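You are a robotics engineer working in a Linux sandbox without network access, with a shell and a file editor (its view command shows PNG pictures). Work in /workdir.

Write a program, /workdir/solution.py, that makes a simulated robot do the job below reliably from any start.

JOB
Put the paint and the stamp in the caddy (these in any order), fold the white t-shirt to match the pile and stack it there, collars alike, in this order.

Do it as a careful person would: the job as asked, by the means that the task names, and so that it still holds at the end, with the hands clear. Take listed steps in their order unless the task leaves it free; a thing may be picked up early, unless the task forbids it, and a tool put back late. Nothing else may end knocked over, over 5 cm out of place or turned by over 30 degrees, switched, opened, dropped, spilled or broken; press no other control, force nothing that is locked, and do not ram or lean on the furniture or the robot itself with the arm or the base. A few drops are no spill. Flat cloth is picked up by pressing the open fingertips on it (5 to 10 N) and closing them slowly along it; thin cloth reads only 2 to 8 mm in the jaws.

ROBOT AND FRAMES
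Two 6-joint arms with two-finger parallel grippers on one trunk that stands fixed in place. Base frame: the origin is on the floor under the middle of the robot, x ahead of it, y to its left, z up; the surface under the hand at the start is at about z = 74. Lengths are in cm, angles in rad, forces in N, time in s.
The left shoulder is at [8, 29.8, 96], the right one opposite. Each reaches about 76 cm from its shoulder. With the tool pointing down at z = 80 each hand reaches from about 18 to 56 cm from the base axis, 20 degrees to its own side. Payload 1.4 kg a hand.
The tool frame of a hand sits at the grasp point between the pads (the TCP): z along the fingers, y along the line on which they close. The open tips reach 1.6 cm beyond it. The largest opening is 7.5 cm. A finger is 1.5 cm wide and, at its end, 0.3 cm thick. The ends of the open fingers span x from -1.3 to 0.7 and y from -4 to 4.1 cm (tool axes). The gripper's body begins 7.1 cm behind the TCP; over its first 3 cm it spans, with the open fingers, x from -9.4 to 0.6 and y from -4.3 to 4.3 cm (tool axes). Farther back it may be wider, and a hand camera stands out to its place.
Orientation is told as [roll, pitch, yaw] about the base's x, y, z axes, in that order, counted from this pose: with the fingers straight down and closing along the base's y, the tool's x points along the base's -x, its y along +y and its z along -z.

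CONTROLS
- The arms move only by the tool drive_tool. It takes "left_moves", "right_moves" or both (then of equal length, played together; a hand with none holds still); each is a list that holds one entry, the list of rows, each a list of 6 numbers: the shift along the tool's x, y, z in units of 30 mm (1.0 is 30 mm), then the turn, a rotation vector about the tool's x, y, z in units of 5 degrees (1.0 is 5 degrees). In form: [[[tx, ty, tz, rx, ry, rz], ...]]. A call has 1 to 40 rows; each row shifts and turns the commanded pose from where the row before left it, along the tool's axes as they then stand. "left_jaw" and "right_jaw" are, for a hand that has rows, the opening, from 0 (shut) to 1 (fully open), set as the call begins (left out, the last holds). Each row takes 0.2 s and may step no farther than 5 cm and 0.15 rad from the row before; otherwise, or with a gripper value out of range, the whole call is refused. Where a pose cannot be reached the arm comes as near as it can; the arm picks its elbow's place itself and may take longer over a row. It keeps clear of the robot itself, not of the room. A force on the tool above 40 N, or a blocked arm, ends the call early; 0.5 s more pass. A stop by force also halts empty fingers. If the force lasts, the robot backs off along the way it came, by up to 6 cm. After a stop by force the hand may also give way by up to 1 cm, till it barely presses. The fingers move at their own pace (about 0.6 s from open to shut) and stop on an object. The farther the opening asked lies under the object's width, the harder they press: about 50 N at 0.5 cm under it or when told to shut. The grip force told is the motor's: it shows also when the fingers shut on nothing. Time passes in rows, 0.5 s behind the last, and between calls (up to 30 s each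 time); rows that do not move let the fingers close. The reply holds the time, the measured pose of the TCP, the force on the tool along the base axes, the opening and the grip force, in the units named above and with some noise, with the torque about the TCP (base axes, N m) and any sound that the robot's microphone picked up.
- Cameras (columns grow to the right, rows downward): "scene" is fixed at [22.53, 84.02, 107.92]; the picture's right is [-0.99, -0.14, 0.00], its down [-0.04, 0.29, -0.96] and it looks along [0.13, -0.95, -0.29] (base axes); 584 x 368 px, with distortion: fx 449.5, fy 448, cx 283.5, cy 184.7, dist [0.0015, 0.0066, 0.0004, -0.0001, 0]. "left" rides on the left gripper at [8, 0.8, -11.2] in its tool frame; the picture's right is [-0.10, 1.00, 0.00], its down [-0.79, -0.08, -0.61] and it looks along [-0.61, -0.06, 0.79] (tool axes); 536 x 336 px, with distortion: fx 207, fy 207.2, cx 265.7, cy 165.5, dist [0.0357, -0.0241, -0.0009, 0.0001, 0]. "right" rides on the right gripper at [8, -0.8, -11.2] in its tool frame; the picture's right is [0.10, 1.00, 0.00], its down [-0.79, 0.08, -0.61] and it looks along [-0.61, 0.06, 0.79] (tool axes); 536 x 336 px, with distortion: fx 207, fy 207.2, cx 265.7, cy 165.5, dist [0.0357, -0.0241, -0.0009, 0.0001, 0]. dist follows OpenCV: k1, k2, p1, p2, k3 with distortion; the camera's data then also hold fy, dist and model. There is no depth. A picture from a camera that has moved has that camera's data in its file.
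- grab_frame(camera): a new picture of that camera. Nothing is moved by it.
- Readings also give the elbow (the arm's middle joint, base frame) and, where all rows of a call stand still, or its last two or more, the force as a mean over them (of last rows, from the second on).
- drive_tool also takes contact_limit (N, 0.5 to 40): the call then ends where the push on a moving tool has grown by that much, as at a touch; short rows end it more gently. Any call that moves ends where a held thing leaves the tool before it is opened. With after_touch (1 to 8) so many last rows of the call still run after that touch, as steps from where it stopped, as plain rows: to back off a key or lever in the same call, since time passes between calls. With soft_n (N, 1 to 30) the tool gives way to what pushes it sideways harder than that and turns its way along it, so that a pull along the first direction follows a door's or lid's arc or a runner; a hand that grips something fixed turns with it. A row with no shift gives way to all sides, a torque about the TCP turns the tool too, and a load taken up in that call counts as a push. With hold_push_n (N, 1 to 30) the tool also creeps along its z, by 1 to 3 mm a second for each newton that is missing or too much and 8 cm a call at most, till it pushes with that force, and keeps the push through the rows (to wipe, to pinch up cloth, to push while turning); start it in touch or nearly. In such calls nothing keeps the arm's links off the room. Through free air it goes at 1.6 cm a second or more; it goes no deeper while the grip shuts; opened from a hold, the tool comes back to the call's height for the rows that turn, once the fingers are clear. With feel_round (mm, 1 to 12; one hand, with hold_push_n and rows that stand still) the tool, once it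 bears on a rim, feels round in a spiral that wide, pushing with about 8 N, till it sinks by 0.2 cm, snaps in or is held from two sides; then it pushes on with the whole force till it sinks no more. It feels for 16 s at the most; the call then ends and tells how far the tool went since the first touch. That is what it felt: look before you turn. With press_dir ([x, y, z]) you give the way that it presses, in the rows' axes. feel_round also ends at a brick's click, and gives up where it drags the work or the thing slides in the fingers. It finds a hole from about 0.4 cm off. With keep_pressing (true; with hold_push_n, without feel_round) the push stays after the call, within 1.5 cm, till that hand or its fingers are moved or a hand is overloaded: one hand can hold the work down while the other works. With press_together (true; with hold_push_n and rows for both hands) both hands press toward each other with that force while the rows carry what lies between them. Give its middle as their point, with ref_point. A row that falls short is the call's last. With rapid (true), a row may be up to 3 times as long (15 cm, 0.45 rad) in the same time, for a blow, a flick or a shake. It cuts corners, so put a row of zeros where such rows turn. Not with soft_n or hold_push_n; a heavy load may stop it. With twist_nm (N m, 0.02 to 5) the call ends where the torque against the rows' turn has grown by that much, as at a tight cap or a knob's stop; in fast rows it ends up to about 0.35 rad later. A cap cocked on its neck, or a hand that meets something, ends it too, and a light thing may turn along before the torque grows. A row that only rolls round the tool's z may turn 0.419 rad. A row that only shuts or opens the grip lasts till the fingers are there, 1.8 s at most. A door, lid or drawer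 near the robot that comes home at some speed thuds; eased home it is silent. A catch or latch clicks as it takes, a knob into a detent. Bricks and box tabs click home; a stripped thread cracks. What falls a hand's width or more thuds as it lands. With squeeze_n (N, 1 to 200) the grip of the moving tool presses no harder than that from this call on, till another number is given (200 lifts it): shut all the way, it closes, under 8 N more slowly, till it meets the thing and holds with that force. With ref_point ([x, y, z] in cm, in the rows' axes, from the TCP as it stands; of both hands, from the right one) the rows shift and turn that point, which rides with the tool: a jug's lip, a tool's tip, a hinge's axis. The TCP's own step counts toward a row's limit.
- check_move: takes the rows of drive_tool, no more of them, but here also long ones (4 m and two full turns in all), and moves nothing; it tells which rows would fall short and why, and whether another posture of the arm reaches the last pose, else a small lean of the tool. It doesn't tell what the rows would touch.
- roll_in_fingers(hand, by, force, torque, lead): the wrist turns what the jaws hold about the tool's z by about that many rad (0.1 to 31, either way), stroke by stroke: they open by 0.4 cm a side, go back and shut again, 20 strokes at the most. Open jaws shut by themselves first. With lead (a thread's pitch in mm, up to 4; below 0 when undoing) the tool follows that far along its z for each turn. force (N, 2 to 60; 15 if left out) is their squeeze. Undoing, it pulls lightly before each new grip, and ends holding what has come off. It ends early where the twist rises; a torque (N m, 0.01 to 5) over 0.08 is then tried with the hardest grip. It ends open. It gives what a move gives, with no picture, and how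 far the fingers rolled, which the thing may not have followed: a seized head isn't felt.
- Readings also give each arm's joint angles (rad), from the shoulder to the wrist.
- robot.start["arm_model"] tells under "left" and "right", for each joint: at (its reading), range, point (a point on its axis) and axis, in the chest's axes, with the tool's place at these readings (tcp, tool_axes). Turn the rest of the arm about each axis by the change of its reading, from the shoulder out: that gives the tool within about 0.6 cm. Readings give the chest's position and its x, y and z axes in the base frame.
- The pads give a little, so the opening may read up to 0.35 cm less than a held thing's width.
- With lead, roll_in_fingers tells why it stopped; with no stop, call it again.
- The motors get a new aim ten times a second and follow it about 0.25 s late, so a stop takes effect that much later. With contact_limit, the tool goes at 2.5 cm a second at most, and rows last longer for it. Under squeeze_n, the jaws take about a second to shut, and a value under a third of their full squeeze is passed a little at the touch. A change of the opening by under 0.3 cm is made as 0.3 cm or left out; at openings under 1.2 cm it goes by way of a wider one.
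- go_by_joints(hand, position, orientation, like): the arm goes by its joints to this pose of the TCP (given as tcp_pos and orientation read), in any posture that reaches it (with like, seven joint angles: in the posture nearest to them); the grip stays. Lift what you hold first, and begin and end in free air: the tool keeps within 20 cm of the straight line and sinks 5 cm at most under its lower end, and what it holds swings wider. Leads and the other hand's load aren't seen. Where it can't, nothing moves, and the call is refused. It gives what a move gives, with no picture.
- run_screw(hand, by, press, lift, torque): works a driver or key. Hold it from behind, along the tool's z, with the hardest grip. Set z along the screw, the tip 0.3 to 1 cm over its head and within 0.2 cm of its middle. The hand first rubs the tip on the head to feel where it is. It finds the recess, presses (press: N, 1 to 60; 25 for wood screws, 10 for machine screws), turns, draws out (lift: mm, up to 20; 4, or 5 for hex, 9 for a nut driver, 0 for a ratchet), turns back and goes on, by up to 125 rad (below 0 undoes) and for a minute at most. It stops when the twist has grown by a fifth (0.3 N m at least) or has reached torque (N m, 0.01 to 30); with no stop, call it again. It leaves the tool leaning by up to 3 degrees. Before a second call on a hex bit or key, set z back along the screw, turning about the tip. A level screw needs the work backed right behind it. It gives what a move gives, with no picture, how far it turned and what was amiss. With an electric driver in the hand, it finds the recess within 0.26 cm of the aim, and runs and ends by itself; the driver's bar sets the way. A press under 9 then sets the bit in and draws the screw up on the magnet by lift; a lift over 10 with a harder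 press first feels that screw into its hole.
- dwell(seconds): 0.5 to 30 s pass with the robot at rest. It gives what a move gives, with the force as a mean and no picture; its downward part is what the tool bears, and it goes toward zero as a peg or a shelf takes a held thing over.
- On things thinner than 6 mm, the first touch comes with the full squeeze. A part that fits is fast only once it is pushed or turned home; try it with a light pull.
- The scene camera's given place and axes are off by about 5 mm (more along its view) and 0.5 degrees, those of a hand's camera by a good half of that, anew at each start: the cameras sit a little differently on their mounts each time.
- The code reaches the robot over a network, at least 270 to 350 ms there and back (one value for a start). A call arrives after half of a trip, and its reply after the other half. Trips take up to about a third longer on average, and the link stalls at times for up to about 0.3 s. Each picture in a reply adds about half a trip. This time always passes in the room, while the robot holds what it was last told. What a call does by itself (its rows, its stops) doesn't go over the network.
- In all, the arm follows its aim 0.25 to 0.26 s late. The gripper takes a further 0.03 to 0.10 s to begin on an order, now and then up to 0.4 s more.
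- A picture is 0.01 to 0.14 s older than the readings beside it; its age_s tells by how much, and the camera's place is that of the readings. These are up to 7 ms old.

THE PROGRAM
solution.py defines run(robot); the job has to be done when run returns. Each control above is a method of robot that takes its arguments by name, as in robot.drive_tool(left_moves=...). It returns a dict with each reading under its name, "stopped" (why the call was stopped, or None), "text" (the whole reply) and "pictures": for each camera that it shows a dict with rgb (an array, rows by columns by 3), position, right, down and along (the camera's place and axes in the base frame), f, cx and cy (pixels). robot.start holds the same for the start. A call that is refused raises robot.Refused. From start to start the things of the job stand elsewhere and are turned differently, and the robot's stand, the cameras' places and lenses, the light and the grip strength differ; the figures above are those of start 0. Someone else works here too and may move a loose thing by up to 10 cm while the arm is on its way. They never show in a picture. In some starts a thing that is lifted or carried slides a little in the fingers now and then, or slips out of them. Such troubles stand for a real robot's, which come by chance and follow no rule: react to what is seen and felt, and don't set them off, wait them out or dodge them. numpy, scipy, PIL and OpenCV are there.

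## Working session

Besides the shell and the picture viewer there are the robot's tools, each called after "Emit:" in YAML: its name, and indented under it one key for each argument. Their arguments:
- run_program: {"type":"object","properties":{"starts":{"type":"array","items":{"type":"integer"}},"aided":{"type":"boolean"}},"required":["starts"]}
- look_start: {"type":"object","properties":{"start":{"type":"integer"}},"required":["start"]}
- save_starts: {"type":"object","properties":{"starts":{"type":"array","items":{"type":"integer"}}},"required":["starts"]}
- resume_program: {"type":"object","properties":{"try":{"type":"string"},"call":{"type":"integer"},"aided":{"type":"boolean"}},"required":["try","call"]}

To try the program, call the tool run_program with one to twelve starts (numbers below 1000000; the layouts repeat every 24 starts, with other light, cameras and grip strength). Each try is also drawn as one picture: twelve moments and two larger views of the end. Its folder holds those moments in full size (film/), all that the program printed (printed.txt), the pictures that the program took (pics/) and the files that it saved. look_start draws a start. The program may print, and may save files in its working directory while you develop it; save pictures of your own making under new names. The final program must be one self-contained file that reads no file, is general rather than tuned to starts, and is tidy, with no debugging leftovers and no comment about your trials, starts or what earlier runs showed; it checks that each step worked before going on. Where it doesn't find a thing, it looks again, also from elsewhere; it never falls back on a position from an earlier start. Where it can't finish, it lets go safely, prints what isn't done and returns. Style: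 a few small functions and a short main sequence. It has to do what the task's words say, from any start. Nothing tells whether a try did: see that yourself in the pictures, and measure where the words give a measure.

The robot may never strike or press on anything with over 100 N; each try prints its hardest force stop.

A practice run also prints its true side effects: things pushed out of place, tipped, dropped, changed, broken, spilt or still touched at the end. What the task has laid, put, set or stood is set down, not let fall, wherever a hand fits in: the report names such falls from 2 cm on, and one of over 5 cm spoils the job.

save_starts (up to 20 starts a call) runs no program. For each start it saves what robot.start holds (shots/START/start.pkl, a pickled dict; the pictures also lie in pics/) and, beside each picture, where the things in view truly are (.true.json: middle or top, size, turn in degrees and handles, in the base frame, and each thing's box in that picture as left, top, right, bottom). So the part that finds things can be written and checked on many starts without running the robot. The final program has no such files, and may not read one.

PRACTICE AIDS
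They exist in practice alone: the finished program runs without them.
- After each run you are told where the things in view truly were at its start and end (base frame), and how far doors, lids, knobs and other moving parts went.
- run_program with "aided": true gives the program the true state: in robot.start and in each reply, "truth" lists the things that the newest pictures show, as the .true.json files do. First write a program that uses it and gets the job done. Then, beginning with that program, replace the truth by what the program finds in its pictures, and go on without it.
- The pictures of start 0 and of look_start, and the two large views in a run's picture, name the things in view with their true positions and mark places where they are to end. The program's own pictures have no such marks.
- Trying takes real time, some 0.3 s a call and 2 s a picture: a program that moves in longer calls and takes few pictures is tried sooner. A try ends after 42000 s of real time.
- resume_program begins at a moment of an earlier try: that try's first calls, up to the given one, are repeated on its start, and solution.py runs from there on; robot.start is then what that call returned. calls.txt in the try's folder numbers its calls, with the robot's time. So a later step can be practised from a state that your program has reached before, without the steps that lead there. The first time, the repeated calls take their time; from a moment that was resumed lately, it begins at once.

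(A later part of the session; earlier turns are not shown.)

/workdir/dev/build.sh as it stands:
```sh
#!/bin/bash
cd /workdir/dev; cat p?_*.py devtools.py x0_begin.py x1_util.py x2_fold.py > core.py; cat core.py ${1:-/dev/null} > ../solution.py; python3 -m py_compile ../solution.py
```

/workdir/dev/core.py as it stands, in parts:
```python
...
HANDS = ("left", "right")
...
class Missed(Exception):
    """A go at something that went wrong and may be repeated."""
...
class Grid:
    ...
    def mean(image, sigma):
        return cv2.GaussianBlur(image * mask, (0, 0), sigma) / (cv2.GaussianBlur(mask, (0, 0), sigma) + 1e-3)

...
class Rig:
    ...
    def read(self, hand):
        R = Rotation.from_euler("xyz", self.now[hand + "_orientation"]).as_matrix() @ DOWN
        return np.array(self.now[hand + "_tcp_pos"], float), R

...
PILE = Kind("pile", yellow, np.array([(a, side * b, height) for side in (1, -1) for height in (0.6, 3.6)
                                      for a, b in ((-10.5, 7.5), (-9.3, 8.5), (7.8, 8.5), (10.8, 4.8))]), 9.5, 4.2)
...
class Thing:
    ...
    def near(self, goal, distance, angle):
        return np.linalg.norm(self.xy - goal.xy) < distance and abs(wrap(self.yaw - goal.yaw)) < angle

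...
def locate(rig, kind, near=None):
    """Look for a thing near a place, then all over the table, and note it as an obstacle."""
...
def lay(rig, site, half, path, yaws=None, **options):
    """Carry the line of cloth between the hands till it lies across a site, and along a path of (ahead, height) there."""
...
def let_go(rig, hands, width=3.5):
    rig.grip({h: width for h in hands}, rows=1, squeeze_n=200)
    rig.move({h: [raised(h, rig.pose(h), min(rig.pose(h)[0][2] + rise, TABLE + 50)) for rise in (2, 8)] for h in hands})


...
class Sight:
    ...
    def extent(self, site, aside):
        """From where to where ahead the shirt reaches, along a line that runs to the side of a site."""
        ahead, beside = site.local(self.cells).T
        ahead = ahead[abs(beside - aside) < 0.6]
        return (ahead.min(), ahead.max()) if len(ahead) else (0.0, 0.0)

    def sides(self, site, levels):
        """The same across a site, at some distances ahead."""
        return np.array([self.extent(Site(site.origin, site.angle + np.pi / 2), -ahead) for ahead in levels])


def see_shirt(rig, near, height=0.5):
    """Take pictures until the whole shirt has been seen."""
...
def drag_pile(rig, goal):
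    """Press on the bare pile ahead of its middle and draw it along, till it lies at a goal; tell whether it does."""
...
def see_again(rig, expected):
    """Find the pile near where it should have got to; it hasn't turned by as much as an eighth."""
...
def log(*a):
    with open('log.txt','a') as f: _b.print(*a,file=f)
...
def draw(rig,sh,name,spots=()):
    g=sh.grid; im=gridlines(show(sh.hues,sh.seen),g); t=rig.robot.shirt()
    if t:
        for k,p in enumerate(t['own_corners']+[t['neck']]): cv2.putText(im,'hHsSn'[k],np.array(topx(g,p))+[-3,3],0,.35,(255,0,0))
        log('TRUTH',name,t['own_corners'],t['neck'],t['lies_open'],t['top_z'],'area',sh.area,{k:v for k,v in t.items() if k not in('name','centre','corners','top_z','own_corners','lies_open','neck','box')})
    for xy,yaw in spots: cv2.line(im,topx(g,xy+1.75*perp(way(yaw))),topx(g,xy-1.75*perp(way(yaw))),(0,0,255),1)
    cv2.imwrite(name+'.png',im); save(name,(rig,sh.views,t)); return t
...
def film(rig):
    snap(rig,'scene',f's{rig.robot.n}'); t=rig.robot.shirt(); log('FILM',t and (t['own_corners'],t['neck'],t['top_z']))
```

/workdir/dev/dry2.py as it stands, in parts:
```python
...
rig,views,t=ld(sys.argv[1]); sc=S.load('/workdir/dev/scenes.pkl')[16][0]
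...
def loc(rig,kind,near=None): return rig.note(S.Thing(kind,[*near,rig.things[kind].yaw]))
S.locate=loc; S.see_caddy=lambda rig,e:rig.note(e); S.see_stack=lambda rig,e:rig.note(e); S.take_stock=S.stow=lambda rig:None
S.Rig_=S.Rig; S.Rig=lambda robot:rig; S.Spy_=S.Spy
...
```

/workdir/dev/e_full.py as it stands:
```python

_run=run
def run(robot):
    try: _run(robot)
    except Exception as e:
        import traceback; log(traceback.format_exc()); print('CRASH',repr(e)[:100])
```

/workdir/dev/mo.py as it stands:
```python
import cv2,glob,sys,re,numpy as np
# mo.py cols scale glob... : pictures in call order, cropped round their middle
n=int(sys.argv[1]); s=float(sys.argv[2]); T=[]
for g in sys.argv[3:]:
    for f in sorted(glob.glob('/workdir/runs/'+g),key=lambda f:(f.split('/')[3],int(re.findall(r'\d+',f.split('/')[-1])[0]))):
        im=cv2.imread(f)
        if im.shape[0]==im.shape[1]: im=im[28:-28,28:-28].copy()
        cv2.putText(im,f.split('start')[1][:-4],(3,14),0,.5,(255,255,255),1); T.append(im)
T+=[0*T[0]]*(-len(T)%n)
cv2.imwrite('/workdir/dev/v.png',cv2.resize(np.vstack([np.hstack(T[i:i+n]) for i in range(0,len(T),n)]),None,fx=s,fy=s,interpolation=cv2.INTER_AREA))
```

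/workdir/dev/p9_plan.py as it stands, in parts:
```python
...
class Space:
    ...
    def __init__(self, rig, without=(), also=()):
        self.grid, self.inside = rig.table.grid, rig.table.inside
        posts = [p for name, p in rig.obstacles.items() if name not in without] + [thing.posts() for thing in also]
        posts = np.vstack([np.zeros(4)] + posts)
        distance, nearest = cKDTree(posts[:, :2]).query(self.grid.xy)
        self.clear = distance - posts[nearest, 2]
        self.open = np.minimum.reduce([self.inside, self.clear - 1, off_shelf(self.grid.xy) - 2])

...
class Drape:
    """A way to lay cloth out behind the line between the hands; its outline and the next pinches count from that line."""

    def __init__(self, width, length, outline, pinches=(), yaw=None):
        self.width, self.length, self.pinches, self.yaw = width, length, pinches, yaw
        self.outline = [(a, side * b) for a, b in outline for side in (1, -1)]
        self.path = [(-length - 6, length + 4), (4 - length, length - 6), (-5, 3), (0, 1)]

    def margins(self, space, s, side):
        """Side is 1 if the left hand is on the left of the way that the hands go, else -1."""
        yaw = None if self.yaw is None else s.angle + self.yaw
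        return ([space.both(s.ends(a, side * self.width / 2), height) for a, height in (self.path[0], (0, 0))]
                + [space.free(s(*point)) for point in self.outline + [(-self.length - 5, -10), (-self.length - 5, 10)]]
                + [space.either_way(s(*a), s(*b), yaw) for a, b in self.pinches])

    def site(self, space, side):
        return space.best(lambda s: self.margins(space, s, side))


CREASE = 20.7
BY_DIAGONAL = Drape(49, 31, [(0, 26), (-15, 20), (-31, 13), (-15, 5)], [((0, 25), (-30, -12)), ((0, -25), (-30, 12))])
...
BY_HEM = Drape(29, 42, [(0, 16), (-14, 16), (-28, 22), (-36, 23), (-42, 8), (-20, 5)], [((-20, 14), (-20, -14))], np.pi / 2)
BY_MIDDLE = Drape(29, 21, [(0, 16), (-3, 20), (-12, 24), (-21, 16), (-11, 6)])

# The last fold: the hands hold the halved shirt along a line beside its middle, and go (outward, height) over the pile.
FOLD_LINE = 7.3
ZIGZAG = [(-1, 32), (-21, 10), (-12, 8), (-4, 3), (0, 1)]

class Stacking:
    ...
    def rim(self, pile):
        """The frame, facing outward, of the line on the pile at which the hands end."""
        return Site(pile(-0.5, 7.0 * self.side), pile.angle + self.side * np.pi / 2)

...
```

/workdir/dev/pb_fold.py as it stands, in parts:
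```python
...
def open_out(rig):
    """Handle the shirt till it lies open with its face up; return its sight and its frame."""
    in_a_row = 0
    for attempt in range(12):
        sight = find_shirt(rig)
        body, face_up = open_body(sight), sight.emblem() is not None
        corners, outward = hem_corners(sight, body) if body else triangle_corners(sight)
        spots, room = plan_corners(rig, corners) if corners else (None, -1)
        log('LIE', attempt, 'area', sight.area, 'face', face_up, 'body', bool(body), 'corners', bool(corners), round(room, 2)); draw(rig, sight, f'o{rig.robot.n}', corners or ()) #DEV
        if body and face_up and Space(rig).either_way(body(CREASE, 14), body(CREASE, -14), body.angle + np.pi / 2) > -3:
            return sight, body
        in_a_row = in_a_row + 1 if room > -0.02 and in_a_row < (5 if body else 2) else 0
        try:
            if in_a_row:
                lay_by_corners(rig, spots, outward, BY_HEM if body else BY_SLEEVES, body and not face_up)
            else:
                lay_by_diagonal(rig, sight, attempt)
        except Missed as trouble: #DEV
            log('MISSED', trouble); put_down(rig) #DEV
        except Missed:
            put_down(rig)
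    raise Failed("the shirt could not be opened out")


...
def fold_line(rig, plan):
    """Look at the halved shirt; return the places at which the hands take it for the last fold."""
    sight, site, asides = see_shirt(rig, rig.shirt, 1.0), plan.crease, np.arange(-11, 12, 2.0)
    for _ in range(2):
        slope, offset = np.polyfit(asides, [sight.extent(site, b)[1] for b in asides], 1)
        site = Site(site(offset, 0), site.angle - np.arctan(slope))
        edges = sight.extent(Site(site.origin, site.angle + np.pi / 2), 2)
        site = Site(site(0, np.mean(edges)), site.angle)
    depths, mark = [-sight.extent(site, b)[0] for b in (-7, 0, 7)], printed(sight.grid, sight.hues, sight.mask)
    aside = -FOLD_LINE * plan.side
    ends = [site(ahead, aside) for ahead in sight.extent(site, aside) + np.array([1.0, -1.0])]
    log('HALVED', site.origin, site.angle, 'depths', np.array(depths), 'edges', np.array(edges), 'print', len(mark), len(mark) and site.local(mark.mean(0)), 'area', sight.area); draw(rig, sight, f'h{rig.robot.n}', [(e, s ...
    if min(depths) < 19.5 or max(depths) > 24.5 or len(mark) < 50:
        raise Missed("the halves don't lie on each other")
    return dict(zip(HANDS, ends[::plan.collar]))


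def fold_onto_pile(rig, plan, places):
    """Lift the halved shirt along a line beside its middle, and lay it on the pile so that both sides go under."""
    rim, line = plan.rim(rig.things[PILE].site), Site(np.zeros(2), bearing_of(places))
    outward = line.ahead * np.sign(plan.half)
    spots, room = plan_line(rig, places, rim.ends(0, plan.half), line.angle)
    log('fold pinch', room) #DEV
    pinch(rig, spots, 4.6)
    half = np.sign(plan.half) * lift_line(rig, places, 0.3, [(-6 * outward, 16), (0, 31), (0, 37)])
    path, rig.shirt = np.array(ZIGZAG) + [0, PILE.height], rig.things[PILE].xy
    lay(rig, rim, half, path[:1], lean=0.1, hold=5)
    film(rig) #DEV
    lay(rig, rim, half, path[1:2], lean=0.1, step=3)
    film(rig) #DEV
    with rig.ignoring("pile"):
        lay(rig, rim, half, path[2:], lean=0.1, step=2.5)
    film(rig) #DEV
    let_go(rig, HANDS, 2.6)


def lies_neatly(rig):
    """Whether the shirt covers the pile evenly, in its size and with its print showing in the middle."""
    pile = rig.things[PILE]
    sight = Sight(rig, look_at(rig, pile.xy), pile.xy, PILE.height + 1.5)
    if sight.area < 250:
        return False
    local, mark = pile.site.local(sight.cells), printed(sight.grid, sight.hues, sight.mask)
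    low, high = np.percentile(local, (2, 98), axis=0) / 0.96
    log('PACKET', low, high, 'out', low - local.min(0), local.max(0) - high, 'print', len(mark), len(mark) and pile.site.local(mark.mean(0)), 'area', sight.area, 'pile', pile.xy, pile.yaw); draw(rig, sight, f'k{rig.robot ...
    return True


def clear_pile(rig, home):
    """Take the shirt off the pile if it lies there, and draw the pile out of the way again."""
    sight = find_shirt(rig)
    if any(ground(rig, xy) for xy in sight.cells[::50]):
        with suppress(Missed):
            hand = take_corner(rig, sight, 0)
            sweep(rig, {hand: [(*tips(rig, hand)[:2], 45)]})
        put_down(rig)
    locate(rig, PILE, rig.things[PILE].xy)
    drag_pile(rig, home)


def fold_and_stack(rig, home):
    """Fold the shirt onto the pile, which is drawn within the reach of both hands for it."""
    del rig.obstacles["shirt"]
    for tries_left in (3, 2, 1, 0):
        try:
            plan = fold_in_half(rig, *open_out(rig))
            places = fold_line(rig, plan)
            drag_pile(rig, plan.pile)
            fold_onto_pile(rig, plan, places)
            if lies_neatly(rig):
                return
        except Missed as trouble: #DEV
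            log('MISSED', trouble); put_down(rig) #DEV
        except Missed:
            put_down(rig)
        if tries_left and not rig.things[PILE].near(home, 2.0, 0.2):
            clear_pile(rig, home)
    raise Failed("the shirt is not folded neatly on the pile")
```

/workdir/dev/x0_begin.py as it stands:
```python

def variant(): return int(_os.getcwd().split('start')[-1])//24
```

```bash
cd /workdir/dev; python3 - <<'E'
def sub(fn,a,b):
    s=open(fn).read(); assert s.count(a)==1,(fn,a,s.count(a)); open(fn,'w').write(s.replace(a,b))
sub('p9_plan.py','''    def __init__(self, width, length, outline, pinches=(), yaw=None):''','''    def __init__(self, width, length, outline, pinches=(), yaw=None, path=None):''')
sub('p9_plan.py','''        self.path = [(-length - 6,''','''        self.path = path or [(-length - 6,''')
sub('p9_plan.py','''self.outline + [(-self.length - 5, -10), (-self.length - 5, 10)]]''','''self.outline + [(self.path[0][0] + 1, b) for b in (-10, 10)]]''')
sub('p9_plan.py','CREASE = 20.7','CREASE = 21.7')
sub('p9_plan.py','''BY_MIDDLE = Drape(29, 21, [(0, 16), (-3, 20), (-12, 24), (-21, 16), (-11, 6)])''','''# A steep landing would tuck the hem under.
BY_MIDDLE = Drape(29, 21, [(0, 16), (-3, 20), (-12, 24), (-21, 16), (-11, 6)], path=[(-36, 24), (-24, 18), (-6, 3.5), (0, 1)])''')
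sub('p9_plan.py','''FOLD_LINE = 7.3
ZIGZAG = [(-1, 32), (-21, 10), (-12, 8), (-4, 3), (0, 1)]''','''FOLD_LINE = 6.6
ZIGZAG = [(1.5, 31.5), (-19.5, 10), (-11.5, 8), (-4, 3), (0, 1)]''')
sub('p9_plan.py','pile(-0.5, 7.0 * self.side)','pile(0, 6.2 * self.side)')
s=open('pb_fold.py').read()
i=s.index('    depths, mark = [-sight.extent'); j=s.index('def fold_onto_pile')
s=s[:i]+'''    depths, emblem, aside = [-sight.extent(site, b)[0] for b in (-7, 0, 7)], sight.emblem(), -FOLD_LINE * plan.side
    log('HALVED', site.origin, site.angle, 'depths', np.array(depths), 'edges', np.array(edges), 'print', emblem is not None and site.local(emblem), 'area', sight.area); draw(rig, sight, f'h{rig.robot.n}') #DEV
    if emblem is None or min(depths) < 19.5 or max(depths) > 24 or abs(np.ptp(edges) - 32) > 3.5:
        raise Missed("the halves don't lie on each other")
    # The print tells where the collar half ends; the hem half is shorter by as much as that is longer.
    shorter = 20.6 - abs(site.local(emblem)[0] + 7.5)
    if shorter < 18.4:
        raise Missed("the halves differ in length")
    ends = [site(0.4 - shorter, aside), site(sight.extent(site, aside)[1] - 1.0, aside)]
    return dict(zip(HANDS, ends[::plan.collar]))


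'''+s[j:]
i=s.index('def lies_neatly'); j=s.index('def clear_pile')
s=s[:i]+'''def lies_neatly(rig):
    """Whether the shirt covers the pile evenly, in its size and with its print showing in the middle."""
    pile = rig.things[PILE].site
    sight = see_shirt(rig, pile.origin, PILE.height + 2)
    if sight.area < 250 or sight.emblem() is None:
        log('PACKET no print', sight.area); draw(rig, sight, f'k{rig.robot.n}') #DEV
        return False
    edges = np.array([np.median([sight.extent(pile, b) for b in range(-6, 7, 2)], 0), np.median(sight.sides(pile, range(-8, 7, 2)), 0)])
    local, emblem, size = pile.local(sight.cells), pile.local(sight.emblem()), np.array([[22.5], [18.6]])
    beyond = np.abs(np.percentile(local, (0.2, 99.8), axis=0).T - edges)
    log('PACKET', edges.ravel(), 'size', np.diff(edges).ravel(), 'out', beyond.ravel(), 'print', emblem, 'area', sight.area, 'fill', sight.area / np.diff(edges).prod(), 'pile', pile.origin, pile.angle); draw(rig, sight, f'k{rig.robot.n}'); film(rig) #DEV
    return (np.abs(np.diff(edges) - size).max() < 2.5 and np.abs(np.abs(edges) - size / 2).max() < 2.4 and beyond.max() < 1.6
            and abs(emblem[1] - edges[1].mean()) < 2.3 and emblem[0] < edges[0].mean())


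'''+s[j:]
s=s.replace('''            drag_pile(rig, plan.pile)
            fold_onto_pile''','''            drag_pile(rig, plan.pile)
            fold_onto_pile''')
s=s.replace('for tries_left in (3, 2, 1, 0):','for tries_left in (1, 0):')
s=s.replace('not rig.things[PILE].near(home, 2.0, 0.2):','not rig.things[PILE].near(home, 3.0, np.pi):')
s=s.replace('''    locate(rig, PILE, rig.things[PILE].xy)
    drag_pile''','''    see_again(rig, rig.things[PILE])
    drag_pile''')
s=s.replace("for attempt in range(12):","for attempt in range(8):")
s=s.replace('''    film(rig) #DEV
    lay(rig, rim, half, path[1:2], lean=0.1, step=3)
    film(rig) #DEV
''','''    film(rig) #DEV
    lay(rig, rim, half, path[1:2], lean=0.1, step=3)
''')
s=s.replace('''    film(rig) #DEV
    let_go(rig, HANDS, 2.6)''','''    let_go(rig, HANDS, 2.6)''')
open('pb_fold.py','w').write(s)
E
cat pc_main.py | sed -n 1,20p; ./build.sh e_full.py; sed -i 's/S.see_stack=lambda rig,e:rig.note(e)/S.see_again=lambda rig,e:rig.note(e)/' dry2.py; python3 dry2.py 013_start112/o176 013_start112/o0 013_start184/o0 013_start208/o163; cut -c1-200 /tmp/dry_start0/log.txt | grep -v "^#" | head -50
```

```text
# ---------------------------------------------------------------- the job

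def make_room(rig):
    slide_caddy(rig, parking(rig))


def return_pile(rig, home):
    if not rig.things[PILE].near(home, 3.0, 0.25):
        (push_home if ground(rig, rig.shirt) else drag_pile)(rig, home)


def return_caddy(rig, home):
    see_caddy(rig, rig.things[CADDY])
    slide_caddy(rig, home)
    stow(rig)


def done(rig, step, *arguments):
CRASH IndexError('pop from empty list')
18.238580465316772
plan_slide (np.float64(0.22), 'left', array([36.79, 29.61, 77.48]), array([ 0.3 ,  0.01, -0.96]), array([54.76, 49.85, 77.48]), array([54.76, 49.85, 77.48]))
plan_slide (np.float64(-3.03), 'right', array([34.79, 29.58, 77.35]), array([ 0.64,  0.01, -0.76]), array([ 20.02, -13.72,  77.35]), array([ 22.47, -65.26,  77.35]))
plan_slide (np.float64(0.22), 'left', array([36.79, 29.61, 77.48]), array([ 0.3 ,  0.01, -0.96]), array([54.76, 49.85, 77.48]), array([54.76, 49.85, 77.48]))
LIE 0 area 331.3125 face False body False corners False -1
TRUTH o6 [[58.5, -15.9, 74.5], [56.6, 14.1, 74.2], [24.7, 23.6, 74.9], [28.4, -24.3, 74.1]] [27.8, 0.2, 74.2] 0.78 77.9 area 331.3125 {}
LENGTH 67.16047569856713
spread [30. -4.] 3.14 -1 0.38685591744598236
gap 47.0 47.000033008676986
gap 50.5 50.50002458387714
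gap 54.0 54.00013653219267
gap 57.5 57.50009169868254
LIE 1 area 631.25 face False body False corners True 0.19
TRUTH o28 [[58.5, -15.9, 74.5], [56.6, 14.1, 74.2], [24.7, 23.6, 74.9], [28.4, -24.3, 74.1]] [27.8, 0.2, 74.2] 0.78 77.9 area 631.25 {}
spread [30. -2.] 3.14 -1.0 0.3283670116142102
gap 30.0 30.00006511000975
gap 33.5 33.500044640006074
gap 37.0 37.00003150972519
gap 40.5 40.50002512587009
gap 44.0 44.00011152299943
gap 47.5 47.50007605873656
gap 51.0 51.00005400858054
gap 54.5 54.500039006955355
LIE 2 area 1056.5 face False body True corners True 0.13
TRUTH o44 [[58.5, -15.9, 74.5], [56.6, 14.1, 74.2], [24.7, 23.6, 74.9], [28.4, -24.3, 74.1]] [27.8, 0.2, 74.2] 0.78 77.9 area 1056.5 {}
spread [26.  0.] 3.14 -1.0 1.1952678481761756
gap 27.0 27.00005754646616
gap 30.5 30.50003651431432
gap 34.0 34.00013213287045
gap 37.5 37.50008226378437
gap 41.0 41.0000569381518
gap 44.5 44.50003932472429
gap 48.0 48.000027306506304
gap 51.5 51.500018582425135
gap 55.0 55.00001190574904
LIE 3 area 1166.0 face True body True corners True 0.16
TRUTH o61 [[58.5, -15.9, 74.5], [56.6, 14.1, 74.2], [24.7, 23.6, 74.9], [28.4, -24.3, 74.1]] [27.8, 0.2, 74.2] 0.78 77.9 area 1166.0 {}
PLAN side 1 held -1 collar 1 pile [ 40. -14.] crease [44.  4.] 4.71238898038469 [np.float64(3.804966643603941), np.float64(3.4913808453807746), np.float64(3.824761795132317), np.float64(-2.27178508398
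HALVED [34.04 -3.5 ] 3.198974598301406 depths [21.08 20.68 21.02] edges [-15.4  15.4] print False area 751.125
TRUTH h71 [[58.5, -15.9, 74.5], [56.6, 14.1, 74.2], [24.7, 23.6, 74.9], [28.4, -24.3, 74.1]] [27.8, 0.2, 74.2] 0.78 77.9 area 751.125 {}
missed the halves don't lie on each other
plan_slide (np.float64(0.34), 'right', array([ 42.07, -42.44,  79.87]), array([ 0.14,  0.14, -0.98]), array([39.04, -8.74, 79.87]), array([39.04, -8.74, 79.87]))
fold pinch 0.1251692327183195
FILM ([[58.5, -15.9, 74.5], [56.6, 14.1, 74.2], [24.7, 23.6, 74.9], [28.4, -24.3, 74.1]], [27.8, 0.2, 74.2], 77.9)
Traceback (most recent call last):
  File "/workdir/solution.py", line 1956, in run
    try: _run(robot)
         ~~~~^^^^^^^
  File "/workdir/solution.py", line 1832, in run
    done(rig, fold_and_stack, pile)
    ~~~~^^^^^^^^^^^^^^^^^^^^^^^^^^^
```

```bash
cd /workdir/dev; ./build.sh e_full.py
```

```text
(no output)
```

Emit:
run_program:
  starts: [48,49,51,52,53,55,56,57,58,60,61,65]
  aided: true

```text
start 48: the program ran to its end; ended at 955 s after 475 calls; force stops 0; side effects: tee pile was pushed out of place; picture: runs/035_start48/film.png
truly, at the start (base frame, cm): paint middle [44.8, 24.0, 78.7], turned 163.0 degrees; caddy top [38.0, 33.5, 74.4], turned -90.0 degrees; stamp middle [54.6, 10.1, 77.1], turned -127.0 degrees; white t-shirt middle [32.9, -11.3, 76.2], its own corners (two of the hem, then the upper outer ends) [[27.3, -12.0, 74.3], [33.4, -10.9, 74.2], [34.1, -18.2, 74.1], [32.2, 1.0, 74.2]], the middle of its top edge [38.3, -9.4, 74.2], 22% lying open; caddy middle [38.0, 33.5, 75.7], turned -90.0 degrees; folded yellow t-shirt middle [44.8, -33.7, 77.1], turned -68.0 degrees; folded yellow t-shirt middle [45.6, -32.9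, 75.0], turned -71.0 degrees
truly, at the end (base frame, cm): paint middle [41.0, 34.5, 79.1], turned 180.0 degrees; caddy top [37.6, 33.5, 74.4], turned -89.0 degrees; stamp middle [34.4, 33.6, 77.5], turned -97.0 degrees; white t-shirt middle [40.6, -20.3, 80.1], its own corners (two of the hem, then the upper outer ends) [[44.4, -28.9, 78.2], [35.7, -25.9, 78.4], [44.1, -20.2, 79.6], [44.5, -23.3, 78.2]], the middle of its top edge [53.7, -19.4, 78.3], 24% lying open; caddy middle [37.6, 33.5, 75.7], turned -89.0 degrees; folded yellow t-shirt middle [44.2, -18.9, 77.1], turned -69.0 degrees; folded yellow t-shirt middle [45.1, -18.2, 75.0], turned -71.0 degrees
Not done (fold_and_stack): the shirt is not folded neatly on the pile
Not done (return_pile): the pile was not found

start 49: the program ran to its end; ended at 984 s after 494 calls; force stops 0; side effects: none; picture: runs/035_start49/film.png
truly, at the start (base frame, cm): paint middle [33.7, 7.1, 78.7], turned 104.0 degrees; caddy top [46.5, 12.5, 74.4], turned -142.0 degrees; stamp middle [40.6, -0.2, 77.1], turned -137.0 degrees; white t-shirt middle [50.5, -17.7, 76.2], its own corners (two of the hem, then the upper outer ends) [[45.5, -20.1, 74.3], [50.9, -17.1, 74.2], [53.9, -23.8, 74.1], [45.9, -6.3, 74.2]], the middle of its top edge [55.0, -14.1, 74.2], 22% lying open; caddy middle [46.5, 12.5, 75.7], turned -142.0 degrees
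truly, at the end (base frame, cm): paint middle [48.9, 9.8, 79.1], turned 119.0 degrees; caddy top [46.2, 12.3, 74.4], turned -142.0 degrees; stamp middle [44.0, 14.3, 77.5], turned -117.0 degrees; white t-shirt middle [52.8, 24.9, 75.3], its own corners (two of the hem, then the upper outer ends) [[60.2, 42.0, 74.2], [62.4, 10.2, 74.2], [53.9, 6.7, 74.7], [53.0, 45.2, 74.6]], the middle of its top edge [63.3, 26.4, 74.2], 42% lying open; caddy middle [46.2, 12.3, 75.7], turned -142.0 degrees; folded yellow t-shirt middle [51.6, -58.9, 77.1], turned -71.0 degrees; folded yellow t-shirt middle [52.5, -57.9, 75.0], turned -74.0 degrees
Not done (fold_and_stack): the shirt is not folded neatly on the pile

start 51: the program ran to its end; ended at 409 s after 211 calls; force stops 0; side effects: none; picture: runs/035_start51/film.png
truly, at the start (base frame, cm): paint middle [25.0, -18.2, 78.7], turned 130.0 degrees; caddy top [61.2, -6.7, 74.4], turned -135.0 degrees; stamp middle [37.1, -11.1, 77.1], turned -105.0 degrees; white t-shirt middle [31.0, -41.6, 76.2], its own corners (two of the hem, then the upper outer ends) [[26.4, -38.5, 74.3], [31.7, -41.6, 74.2], [27.5, -47.6, 74.1], [38.5, -31.8, 74.2]], the middle of its top edge [36.4, -43.6, 74.2], 22% lying open; folded yellow t-shirt middle [5.5, -54.9, 77.1], turned -158.0 degrees
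truly, at the end (base frame, cm): paint middle [25.0, -18.2, 78.7], turned 130.0 degrees; caddy top [61.2, -6.7, 74.4], turned -135.0 degrees; stamp middle [39.1, 0.2, 75.6], turned 6.0 degrees; white t-shirt middle [31.0, -41.6, 76.2], its own corners (two of the hem, then the upper outer ends) [[26.4, -38.5, 74.3], [31.7, -41.6, 74.2], [27.5, -47.6, 74.1], [38.5, -31.8, 74.2]], the middle of its top edge [36.4, -43.6, 74.2], 22% lying open; folded yellow t-shirt middle [5.5, -54.9, 77.1], turned -158.0 degrees; folded yellow t-shirt middle [6.4, -55.2, 75.0], turned -160.0 degrees
Not done (stow): the paint and the stamp are not both in the caddy
Not done: the shirt is not folded

start 52: the program ran to its end; ended at 994 s after 506 calls; force stops 0; side effects: none; picture: runs/035_start52/film.png
truly, at the start (base frame, cm): paint middle [43.5, 14.0, 78.7], turned 117.0 degrees; caddy top [56.0, 10.3, 74.4], turned -37.0 degrees; stamp middle [25.7, 8.7, 77.1], turned -156.0 degrees; white t-shirt middle [46.7, -10.8, 76.2], its own corners (two of the hem, then the upper outer ends) [[41.7, -13.2, 74.3], [47.1, -10.2, 74.2], [50.0, -17.0, 74.1], [42.2, 0.6, 74.2]], the middle of its top edge [51.2, -7.2, 74.2], 22% lying open; caddy middle [56.0, 10.3, 75.7], turned -37.0 degrees; folded yellow t-shirt middle [53.0, -40.6, 77.1], turned -56.0 degrees; folded yellow t-shirt middle [53.5, -40.1, 75.0], turned -59.0 degrees
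truly, at the end (base frame, cm): paint middle [58.4, 12.4, 79.1], turned 177.0 degrees; caddy top [55.9, 10.4, 74.4], turned -36.0 degrees; stamp middle [54.7, 8.0, 77.5], turned 125.0 degrees; white t-shirt middle [54.5, -43.4, 79.0], its own corners (two of the hem, then the upper outer ends) [[60.6, -40.2, 78.3], [64.8, -40.4, 78.3], [52.7, -43.6, 79.4], [52.7, -41.9, 78.2]], the middle of its top edge [65.1, -41.9, 79.2], 27% lying open; folded yellow t-shirt middle [53.7, -40.0, 77.1], turned -68.0 degrees; folded yellow t-shirt middle [54.7, -39.1, 75.0], turned -71.0 degrees; caddy middle [55.9, 10.4, 75.7], turned -36.0 degrees
Not done (fold_and_stack): the pile was not found

start 53: the program ran to its end; ended at 815 s after 392 calls; force stops 0; side effects: none; picture: runs/035_start53/film.png
truly, at the start (base frame, cm): paint middle [58.7, -29.8, 78.7], turned -118.0 degrees; caddy top [50.7, -20.2, 74.4], turned -131.0 degrees; stamp middle [48.9, -4.6, 77.1], turned 37.0 degrees; white t-shirt middle [28.9, -30.5, 76.2], its own corners (two of the hem, then the upper outer ends) [[23.5, -29.3, 74.3], [29.6, -30.3, 74.2], [27.7, -37.4, 74.1], [32.4, -18.7, 74.2]], the middle of its top edge [34.7, -30.5, 74.2], 22% lying open; folded yellow t-shirt middle [6.5, -51.1, 77.1], turned -128.0 degrees; folded yellow t-shirt middle [8.0, -51.3, 75.0], turned -131.0 degrees; caddy middle [50.7, -20.2, 75.7], turned -131.0 degrees
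truly, at the end (base frame, cm): paint middle [53.4, -22.7, 79.1], turned -139.0 degrees; caddy top [50.3, -20.8, 74.4], turned -133.0 degrees; stamp middle [48.3, -19.4, 77.5], turned 20.0 degrees; white t-shirt middle [54.1, -11.7, 75.3], its own corners (two of the hem, then the upper outer ends) [[49.0, -11.7, 75.1], [55.3, -28.4, 74.3], [40.5, -22.6, 74.7], [61.8, 4.8, 75.7]], the middle of its top edge [43.1, -3.0, 74.3], 41% lying open; folded yellow t-shirt middle [6.5, -51.1, 77.1], turned -128.0 degrees; folded yellow t-shirt middle [8.0, -51.3, 75.0], turned -131.0 degrees; caddy middle [50.3, -20.8, 75.7], turned -133.0 degrees
Not done (fold_and_stack): the shirt could not be opened out

start 55: the program ran to its end; ended at 847 s after 431 calls; force stops 0; side effects: paint caddy was pushed out of place; picture: runs/035_start55/film.png
truly, at the start (base frame, cm): paint middle [33.0, -22.5, 78.7], turned -42.0 degrees; caddy top [65.9, -27.4, 74.4], turned -28.0 degrees; stamp middle [49.2, -17.6, 77.1], turned -179.0 degrees; white t-shirt middle [34.8, -37.2, 76.2], its own corners (two of the hem, then the upper outer ends) [[29.3, -36.6, 74.3], [35.4, -37.0, 74.2], [34.4, -44.2, 74.1], [37.0, -25.1, 74.2]], the middle of its top edge [40.5, -36.6, 74.2], 22% lying open; folded yellow t-shirt middle [18.8, -47.7, 77.1], turned -149.0 degrees; folded yellow t-shirt middle [19.4, -48.4, 75.0], turned -152.0 degrees; caddy middle [65.9, -27.4, 75.7], turned -28.0 degrees
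truly, at the end (base frame, cm): paint middle [69.7, -25.1, 77.5], turned 42.0 degrees; caddy top [71.4, -26.5, 74.4], turned 6.0 degrees; stamp middle [71.8, -29.1, 77.5], turned -133.0 degrees; white t-shirt middle [44.5, -34.8, 74.7], its own corners (two of the hem, then the upper outer ends) [[68.4, -47.2, 74.2], [62.4, -16.4, 75.2], [28.4, -13.0, 75.3], [35.7, -56.2, 75.5]], the middle of its top edge [36.7, -34.7, 74.2], 77% lying open; folded yellow t-shirt middle [18.8, -47.7, 77.1], turned -149.0 degrees; folded yellow t-shirt middle [19.4, -48.4, 75.0], turned -152.0 degrees
Not done (make_room): the caddy could not be moved
Not done (fold_and_stack): the shirt could not be opened out
Not done (return_caddy): no way for the arm

start 56: the program ran to its end; ended at 717 s after 357 calls; force stops 0; side effects: none; picture: runs/035_start56/film.png
truly, at the start (base frame, cm): paint middle [40.7, 6.8, 78.7], turned -5.0 degrees; caddy top [50.6, 13.9, 74.4], turned 15.0 degrees; stamp middle [26.0, 11.7, 77.1], turned 132.0 degrees; white t-shirt middle [30.0, -13.8, 76.2], its own corners (two of the hem, then the upper outer ends) [[24.5, -14.7, 74.3], [30.5, -13.4, 74.2], [31.4, -20.7, 74.1], [28.9, -1.6, 74.2]], the middle of its top edge [35.4, -11.7, 74.2], 22% lying open; caddy middle [50.6, 13.9, 75.7], turned 15.0 degrees
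truly, at the end (base frame, cm): paint middle [50.0, 10.9, 79.1], turned -24.0 degrees; caddy top [50.1, 14.6, 74.4], turned 15.0 degrees; stamp middle [48.9, 17.0, 77.5], turned 157.0 degrees; white t-shirt middle [52.8, 7.4, 75.4], its own corners (two of the hem, then the upper outer ends) [[67.6, 13.9, 74.6], [46.0, -7.6, 74.2], [39.9, 1.5, 74.1], [68.1, 20.3, 74.1]], the middle of its top edge [57.1, -2.0, 74.3], 36% lying open; folded yellow t-shirt middle [45.2, -50.2, 77.1], turned -105.0 degrees; folded yellow t-shirt middle [46.1, -50.2, 75.0], turned -107.0 degrees; caddy middle [50.1, 14.6, 75.7], turned 15.0 degrees
Not done (fold_and_stack): the shirt is not folded neatly on the pile

start 57: the program ran to its end; ended at 1047 s after 510 calls; force stops 0; side effects: tee pile was pushed out of place; picture: runs/035_start57/film.png
truly, at the start (base frame, cm): paint middle [34.3, 15.9, 78.7], turned 113.0 degrees; caddy top [54.1, 13.0, 74.4], turned 154.0 degrees; stamp middle [36.1, 0.7, 77.1], turned -131.0 degrees; white t-shirt middle [42.2, -17.9, 76.2], its own corners (two of the hem, then the upper outer ends) [[36.6, -18.2, 74.3], [42.8, -17.5, 74.2], [42.9, -24.9, 74.1], [42.4, -5.6, 74.2]], the middle of its top edge [47.7, -16.4, 74.2], 22% lying open; caddy middle [54.1, 13.0, 75.7], turned 154.0 degrees
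truly, at the end (base frame, cm): paint middle [55.3, 15.5, 79.1], turned -179.0 degrees; caddy top [53.3, 12.9, 74.4], turned 154.0 degrees; stamp middle [53.0, 9.9, 77.5], turned -116.0 degrees; white t-shirt middle [37.9, -34.7, 79.6], its own corners (two of the hem, then the upper outer ends) [[42.0, -37.2, 78.3], [47.8, -38.3, 78.3], [38.7, -36.4, 79.0], [37.9, -37.2, 78.2]], the middle of its top edge [50.6, -37.0, 78.6], 28% lying open; folded yellow t-shirt middle [40.4, -35.1, 77.1], turned -87.0 degrees; folded yellow t-shirt middle [41.7, -34.5, 75.0], turned -89.0 degrees; caddy middle [53.3, 12.9, 75.7], turned 154.0 degrees
Not done (return_pile): the pile was not found

start 58: the program ran to its end; ended at 1178 s after 557 calls; force stops 0; side effects: none; picture: runs/035_start58/film.png
truly, at the start (base frame, cm): paint middle [46.1, 4.1, 78.7], turned 53.0 degrees; caddy top [54.2, 16.9, 74.4], turned -146.0 degrees; stamp middle [34.5, 0.4, 77.1], turned -133.0 degrees; white t-shirt middle [43.8, -21.8, 76.2], its own corners (two of the hem, then the upper outer ends) [[38.3, -22.2, 74.3], [44.4, -21.4, 74.2], [44.6, -28.8, 74.1], [43.8, -9.5, 74.2]], the middle of its top edge [49.3, -20.2, 74.2], 22% lying open; caddy middle [54.2, 16.9, 75.7], turned -146.0 degrees; folded yellow t-shirt middle [34.2, -44.9, 77.1], turned -83.0 degrees
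truly, at the end (base frame, cm): paint middle [55.3, 14.1, 79.1], turned 40.0 degrees; caddy top [53.9, 17.4, 74.4], turned -145.0 degrees; stamp middle [52.0, 19.5, 77.5], turned -99.0 degrees; white t-shirt middle [39.1, 2.4, 74.7], its own corners (two of the hem, then the upper outer ends) [[31.9, 24.4, 74.3], [47.6, 6.5, 74.2], [29.2, -23.7, 75.1], [56.0, 8.9, 76.0]], the middle of its top edge [49.0, -9.5, 74.2], 58% lying open; folded yellow t-shirt middle [34.2, -44.9, 77.1], turned -83.0 degrees; folded yellow t-shirt middle [35.3, -43.9, 75.0], turned -85.0 degrees; caddy middle [53.9, 17.4, 75.7], turned -145.0 degrees
Not done (fold_and_stack): the shirt could not be opened out

start 60: the program ran to its end; ended at 850 s after 418 calls; force stops 0; side effects: none; picture: runs/035_start60/film.png
truly, at the start (base frame, cm): paint middle [65.0, 15.7, 78.7], turned -5.0 degrees; caddy top [43.0, 38.5, 74.4], turned -90.0 degrees; stamp middle [36.9, 18.7, 77.1], turned -9.0 degrees; white t-shirt middle [44.1, -4.0, 76.2], its own corners (two of the hem, then the upper outer ends) [[39.3, -6.8, 74.3], [44.4, -3.4, 74.2], [48.0, -9.8, 74.1], [38.5, 7.0, 74.2]], the middle of its top edge [48.3, 0.0, 74.2], 22% lying open; caddy middle [43.0, 38.5, 75.7], turned -90.0 degrees; folded yellow t-shirt middle [38.4, -27.7, 77.1], turned -110.0 degrees; folded yellow t-shirt middle [39.3, -27.4, 75.0], turned -113.0 degrees
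truly, at the end (base frame, cm): paint middle [45.7, 37.6, 79.1], turned 21.0 degrees; caddy top [42.5, 38.5, 74.4], turned -88.0 degrees; stamp middle [39.6, 38.2, 77.5], turned 26.0 degrees; white t-shirt middle [42.7, 24.2, 75.2], its own corners (two of the hem, then the upper outer ends) [[62.5, 32.3, 74.4], [46.3, 7.1, 74.4], [31.2, 12.4, 74.1], [51.2, 39.4, 75.6]], the middle of its top edge [49.5, 19.6, 74.6], 48% lying open; caddy middle [42.5, 38.5, 75.7], turned -88.0 degrees; folded yellow t-shirt middle [38.4, -27.7, 77.1], turned -110.0 degrees; folded yellow t-shirt middle [39.3, -27.4, 75.0], turned -113.0 degrees
Not done (fold_and_stack): the shirt is not folded neatly on the pile

start 61: the program ran to its end; ended at 1374 s after 653 calls; force stops 0; side effects: tee pile was pushed out of place; picture: runs/035_start61/film.png
truly, at the start (base frame, cm): paint middle [22.7, 13.7, 78.7], turned 69.0 degrees; caddy top [47.7, 16.4, 74.4], turned -70.0 degrees; stamp middle [34.7, 4.0, 77.1], turned 150.0 degrees; white t-shirt middle [30.4, -13.1, 76.2], its own corners (two of the hem, then the upper outer ends) [[24.9, -13.5, 74.3], [31.0, -12.7, 74.2], [31.3, -20.1, 74.1], [30.3, -0.8, 74.2]], the middle of its top edge [35.9, -11.5, 74.2], 22% lying open; caddy middle [47.7, 16.4, 75.7], turned -70.0 degrees
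truly, at the end (base frame, cm): paint middle [50.0, 17.8, 79.1], turned 128.0 degrees; caddy top [46.4, 17.1, 74.4], turned -70.0 degrees; stamp middle [43.7, 15.8, 77.5], turned 90.0 degrees; white t-shirt middle [33.2, -12.0, 79.6], its own corners (two of the hem, then the upper outer ends) [[29.2, -16.1, 78.3], [29.5, -14.5, 78.8], [34.6, -13.4, 79.0], [36.0, -17.2, 78.3]], the middle of its top edge [47.8, -17.7, 78.3], 28% lying open; caddy middle [46.4, 17.1, 75.7], turned -70.0 degrees; folded yellow t-shirt middle [37.8, -14.7, 77.1], turned -99.0 degrees; folded yellow t-shirt middle [38.7, -15.1, 75.0], turned -102.0 degrees
Not done (return_pile): the pile was not found

start 65: the program ran to its end; ended at 1851 s after 940 calls; force stops 0; side effects: paint caddy was pushed out of place; picture: runs/035_start65/film.png
truly, at the start (base frame, cm): paint middle [26.2, 1.0, 78.7], turned 172.0 degrees; caddy top [23.8, 14.6, 74.4], turned -68.0 degrees; stamp middle [41.1, 1.3, 77.1], turned 92.0 degrees; white t-shirt middle [41.1, -14.0, 76.2], its own corners (two of the hem, then the upper outer ends) [[35.7, -15.5, 74.3], [41.6, -13.5, 74.2], [43.3, -20.7, 74.1], [38.7, -2.0, 74.2]], the middle of its top edge [46.2, -11.3, 74.2], 22% lying open; caddy middle [23.8, 14.6, 75.7], turned -68.0 degrees; folded yellow t-shirt middle [46.3, -43.4, 77.1], turned -60.0 degrees; folded yellow t-shirt middle [46.9, -42.9, 75.0], turned -62.0 degrees
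truly, at the end (base frame, cm): paint middle [26.0, -45.6, 79.1], turned 90.0 degrees; caddy top [24.1, -42.9, 74.4], turned -165.0 degrees; stamp middle [23.1, -39.9, 77.5], turned -97.0 degrees; white t-shirt middle [38.6, 1.3, 74.6], its own corners (two of the hem, then the upper outer ends) [[56.0, -12.9, 74.8], [52.7, 16.4, 74.6], [36.5, 23.5, 75.2], [29.9, -22.9, 76.5]], the middle of its top edge [41.6, -1.6, 74.6], 65% lying open; caddy middle [24.1, -42.9, 75.7], turned -165.0 degrees; folded yellow t-shirt middle [45.7, -42.7, 77.1], turned -62.0 degrees; folded yellow t-shirt middle [46.1, -42.1, 75.0], turned -62.0 degrees
Not done (fold_and_stack): the shirt could not be opened out
Not done (return_caddy): the caddy could not be moved
```

```bash
cd /workdir/runs; for s in 48 49 52 53 55 56; do echo == $s; grep -E "^(LIE|HALVED|PACKET|MISSED|LENGTH|Trace)" 035_start$s/log.txt | cut -c1-200 | sed -e 's/LENGTH \(....\).*/L\1/' | awk '/^L[0-9]/{printf "%s ",$0;next}{print}'; done; cd ../dev;  python3 mo.py 12 0.55 '035_start4[89]/[ohk]*.png' '035_start5[2356]/[ohk]*.png'
```

```text
== 48
LIE 0 area 328.1875 face False body False corners False -1
L42.7 L44.0 L45.9 LIE 1 area 1059.625 face False body True corners True 0.1
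LIE 2 area 1190.4375 face True body True corners True 0.12
HALVED [36.53 35.39] 2.534088493285897 depths [22.14 22.83 22.9 ] edges [-17.26  17.27] print False area 708.3125
MISSED the halves don't lie on each other
LIE 0 area 733.9375 face True body False corners False -1
L48.7 LIE 1 area 983.9375 face False body False corners True 0.28
LIE 2 area 1160.8125 face False body True corners True 0.24
LIE 3 area 1292.375 face True body True corners True 0.11
HALVED [35.43 38.69] 2.511058745862056 depths [22.23 22.68 22.64] edges [-17.84  17.41] print [-5.89  2.24] area 758.4375
PACKET [-12.48   8.61  -8.28   7.97] size [21.1  16.25] out [1.88 0.78 0.02 0.15] print [-4.56  0.63] area 284.75 fill 0.8305102811536687 pile [ 41.72 -13.04] 0.24319240978367412
== 49
LIE 0 area 339.5625 face False body False corners False -1
L26.9 L35.5 L42.0 L43.8 LIE 1 area 1036.625 face True body False corners True 0.36
LIE 2 area 1048.9375 face True body False corners True 0.5
LIE 3 area 1056.25 face True body False corners True 0.52
L48.7 LIE 4 area 1024.9375 face True body False corners True 0.39
LIE 5 area 1053.8125 face True body False corners True 0.16
LIE 6 area 1086.875 face True body True corners True 0.28
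HALVED [37.48 35.41] 2.6516211428254772 depths [18.95 19.67 20.64] edges [-16.75  17.13] print [-7.21  1.08] area 700.375
MISSED the halves don't lie on each other
LIE 0 area 711.5 face True body False corners False -1
MISSED the right hand fell short
LIE 1 area 713.1875 face True body False corners False -1
L50.6 LIE 2 area 947.5625 face True body False corners True 0.16
LIE 3 area 1091.1875 face True body True corners True 0.29
HALVED [37.61 35.68] 2.665505437587516 depths [19.61 19.58 19.88] edges [-16.21  17.  ] print False area 642.0
MISSED the halves don't lie on each other
== 52
LIE 0 area 329.875 face False body False corners False -1
L28.9 L29.0 MISSED a pinch is empty
LIE 1 area 479.375 face True body False corners False -1
L31.7 L46.7 LIE 2 area 764.3125 face False body False corners True 0.25
LIE 3 area 1290.75 face False body False corners True 0.12
LIE 4 area 1116.875 face False body True corners True 0.12
LIE 5 area 1294.6875 face True body True corners True 0.11
HALVED [23.27 19.72] 3.1552532083476157 depths [23.09 23.49 23.15] edges [-17.    17.01] print [-5.94 -0.35] area 809.125
PACKET [-8.57 10.53 -9.2   9.73] size [19.09 18.93] out [0.39 0.31 0.04 0.1 ] print [-1.62 -0.94] area 344.0 fill 0.951815546039802 pile [ 43.4  -12.82] 0.36010533357726293
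== 53
LIE 0 area 318.5625 face True body False corners False -1
L41.0 L49.4 LIE 1 area 703.5 face False body False corners False -1
MISSED a pinch is empty
LIE 2 area 690.75 face False body False corners False -1
L47.8 LIE 3 area 760.6875 face False body False corners True 0.22
LIE 4 area 1277.5625 face False body False corners True 0.13
LIE 5 area 1242.9375 face False body True corners True -0.8
L45.6 L47.8 LIE 6 area 974.8125 face False body False corners True 0.1
LIE 7 area 1286.5625 face False body True corners True -0.19
L48.2 == 55
LIE 0 area 323.4375 face True body False corners False -1
L36.7 L48.4 LIE 1 area 713.375 face False body False corners True 0.16
LIE 2 area 1253.4375 face True body True corners True 0.14
LIE 3 area 1259.9375 face True body False corners True -0.19
L47.5 LIE 4 area 751.3125 face False body False corners True 0.25
LIE 5 area 1045.25 face True body False corners True 0.28
MISSED a pinch is empty
LIE 6 area 984.8125 face True body False corners True 0.1
L48.5 LIE 7 area 1002.125 face True body False corners True 0.11
== 56
LIE 0 area 326.3125 face True body False corners False -1
L43.6 L41.3 L43.6 L50.4 LIE 1 area 834.25 face False body False corners True 0.23
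LIE 2 area 1304.9375 face True body True corners True 0.08
HALVED [45.37 -5.58] 4.397425471173481 depths [17.77 21.35 23.68] edges [-9.28 11.75] print [-6.98  2.25] area 511.8125
MISSED the halves don't lie on each other
LIE 0 area 540.5625 face True body False corners False -1
L52.4 LIE 1 area 945.6875 face True body False corners True 0.35
LIE 2 area 1109.875 face True body True corners True 0.17
HALVED [33.17 34.06] 2.5578559933907914 depths [18.94 19.67 20.96] edges [-15.45  17.55] print [-6.88  0.23] area 684.1875
MISSED the halves don't lie on each other
```

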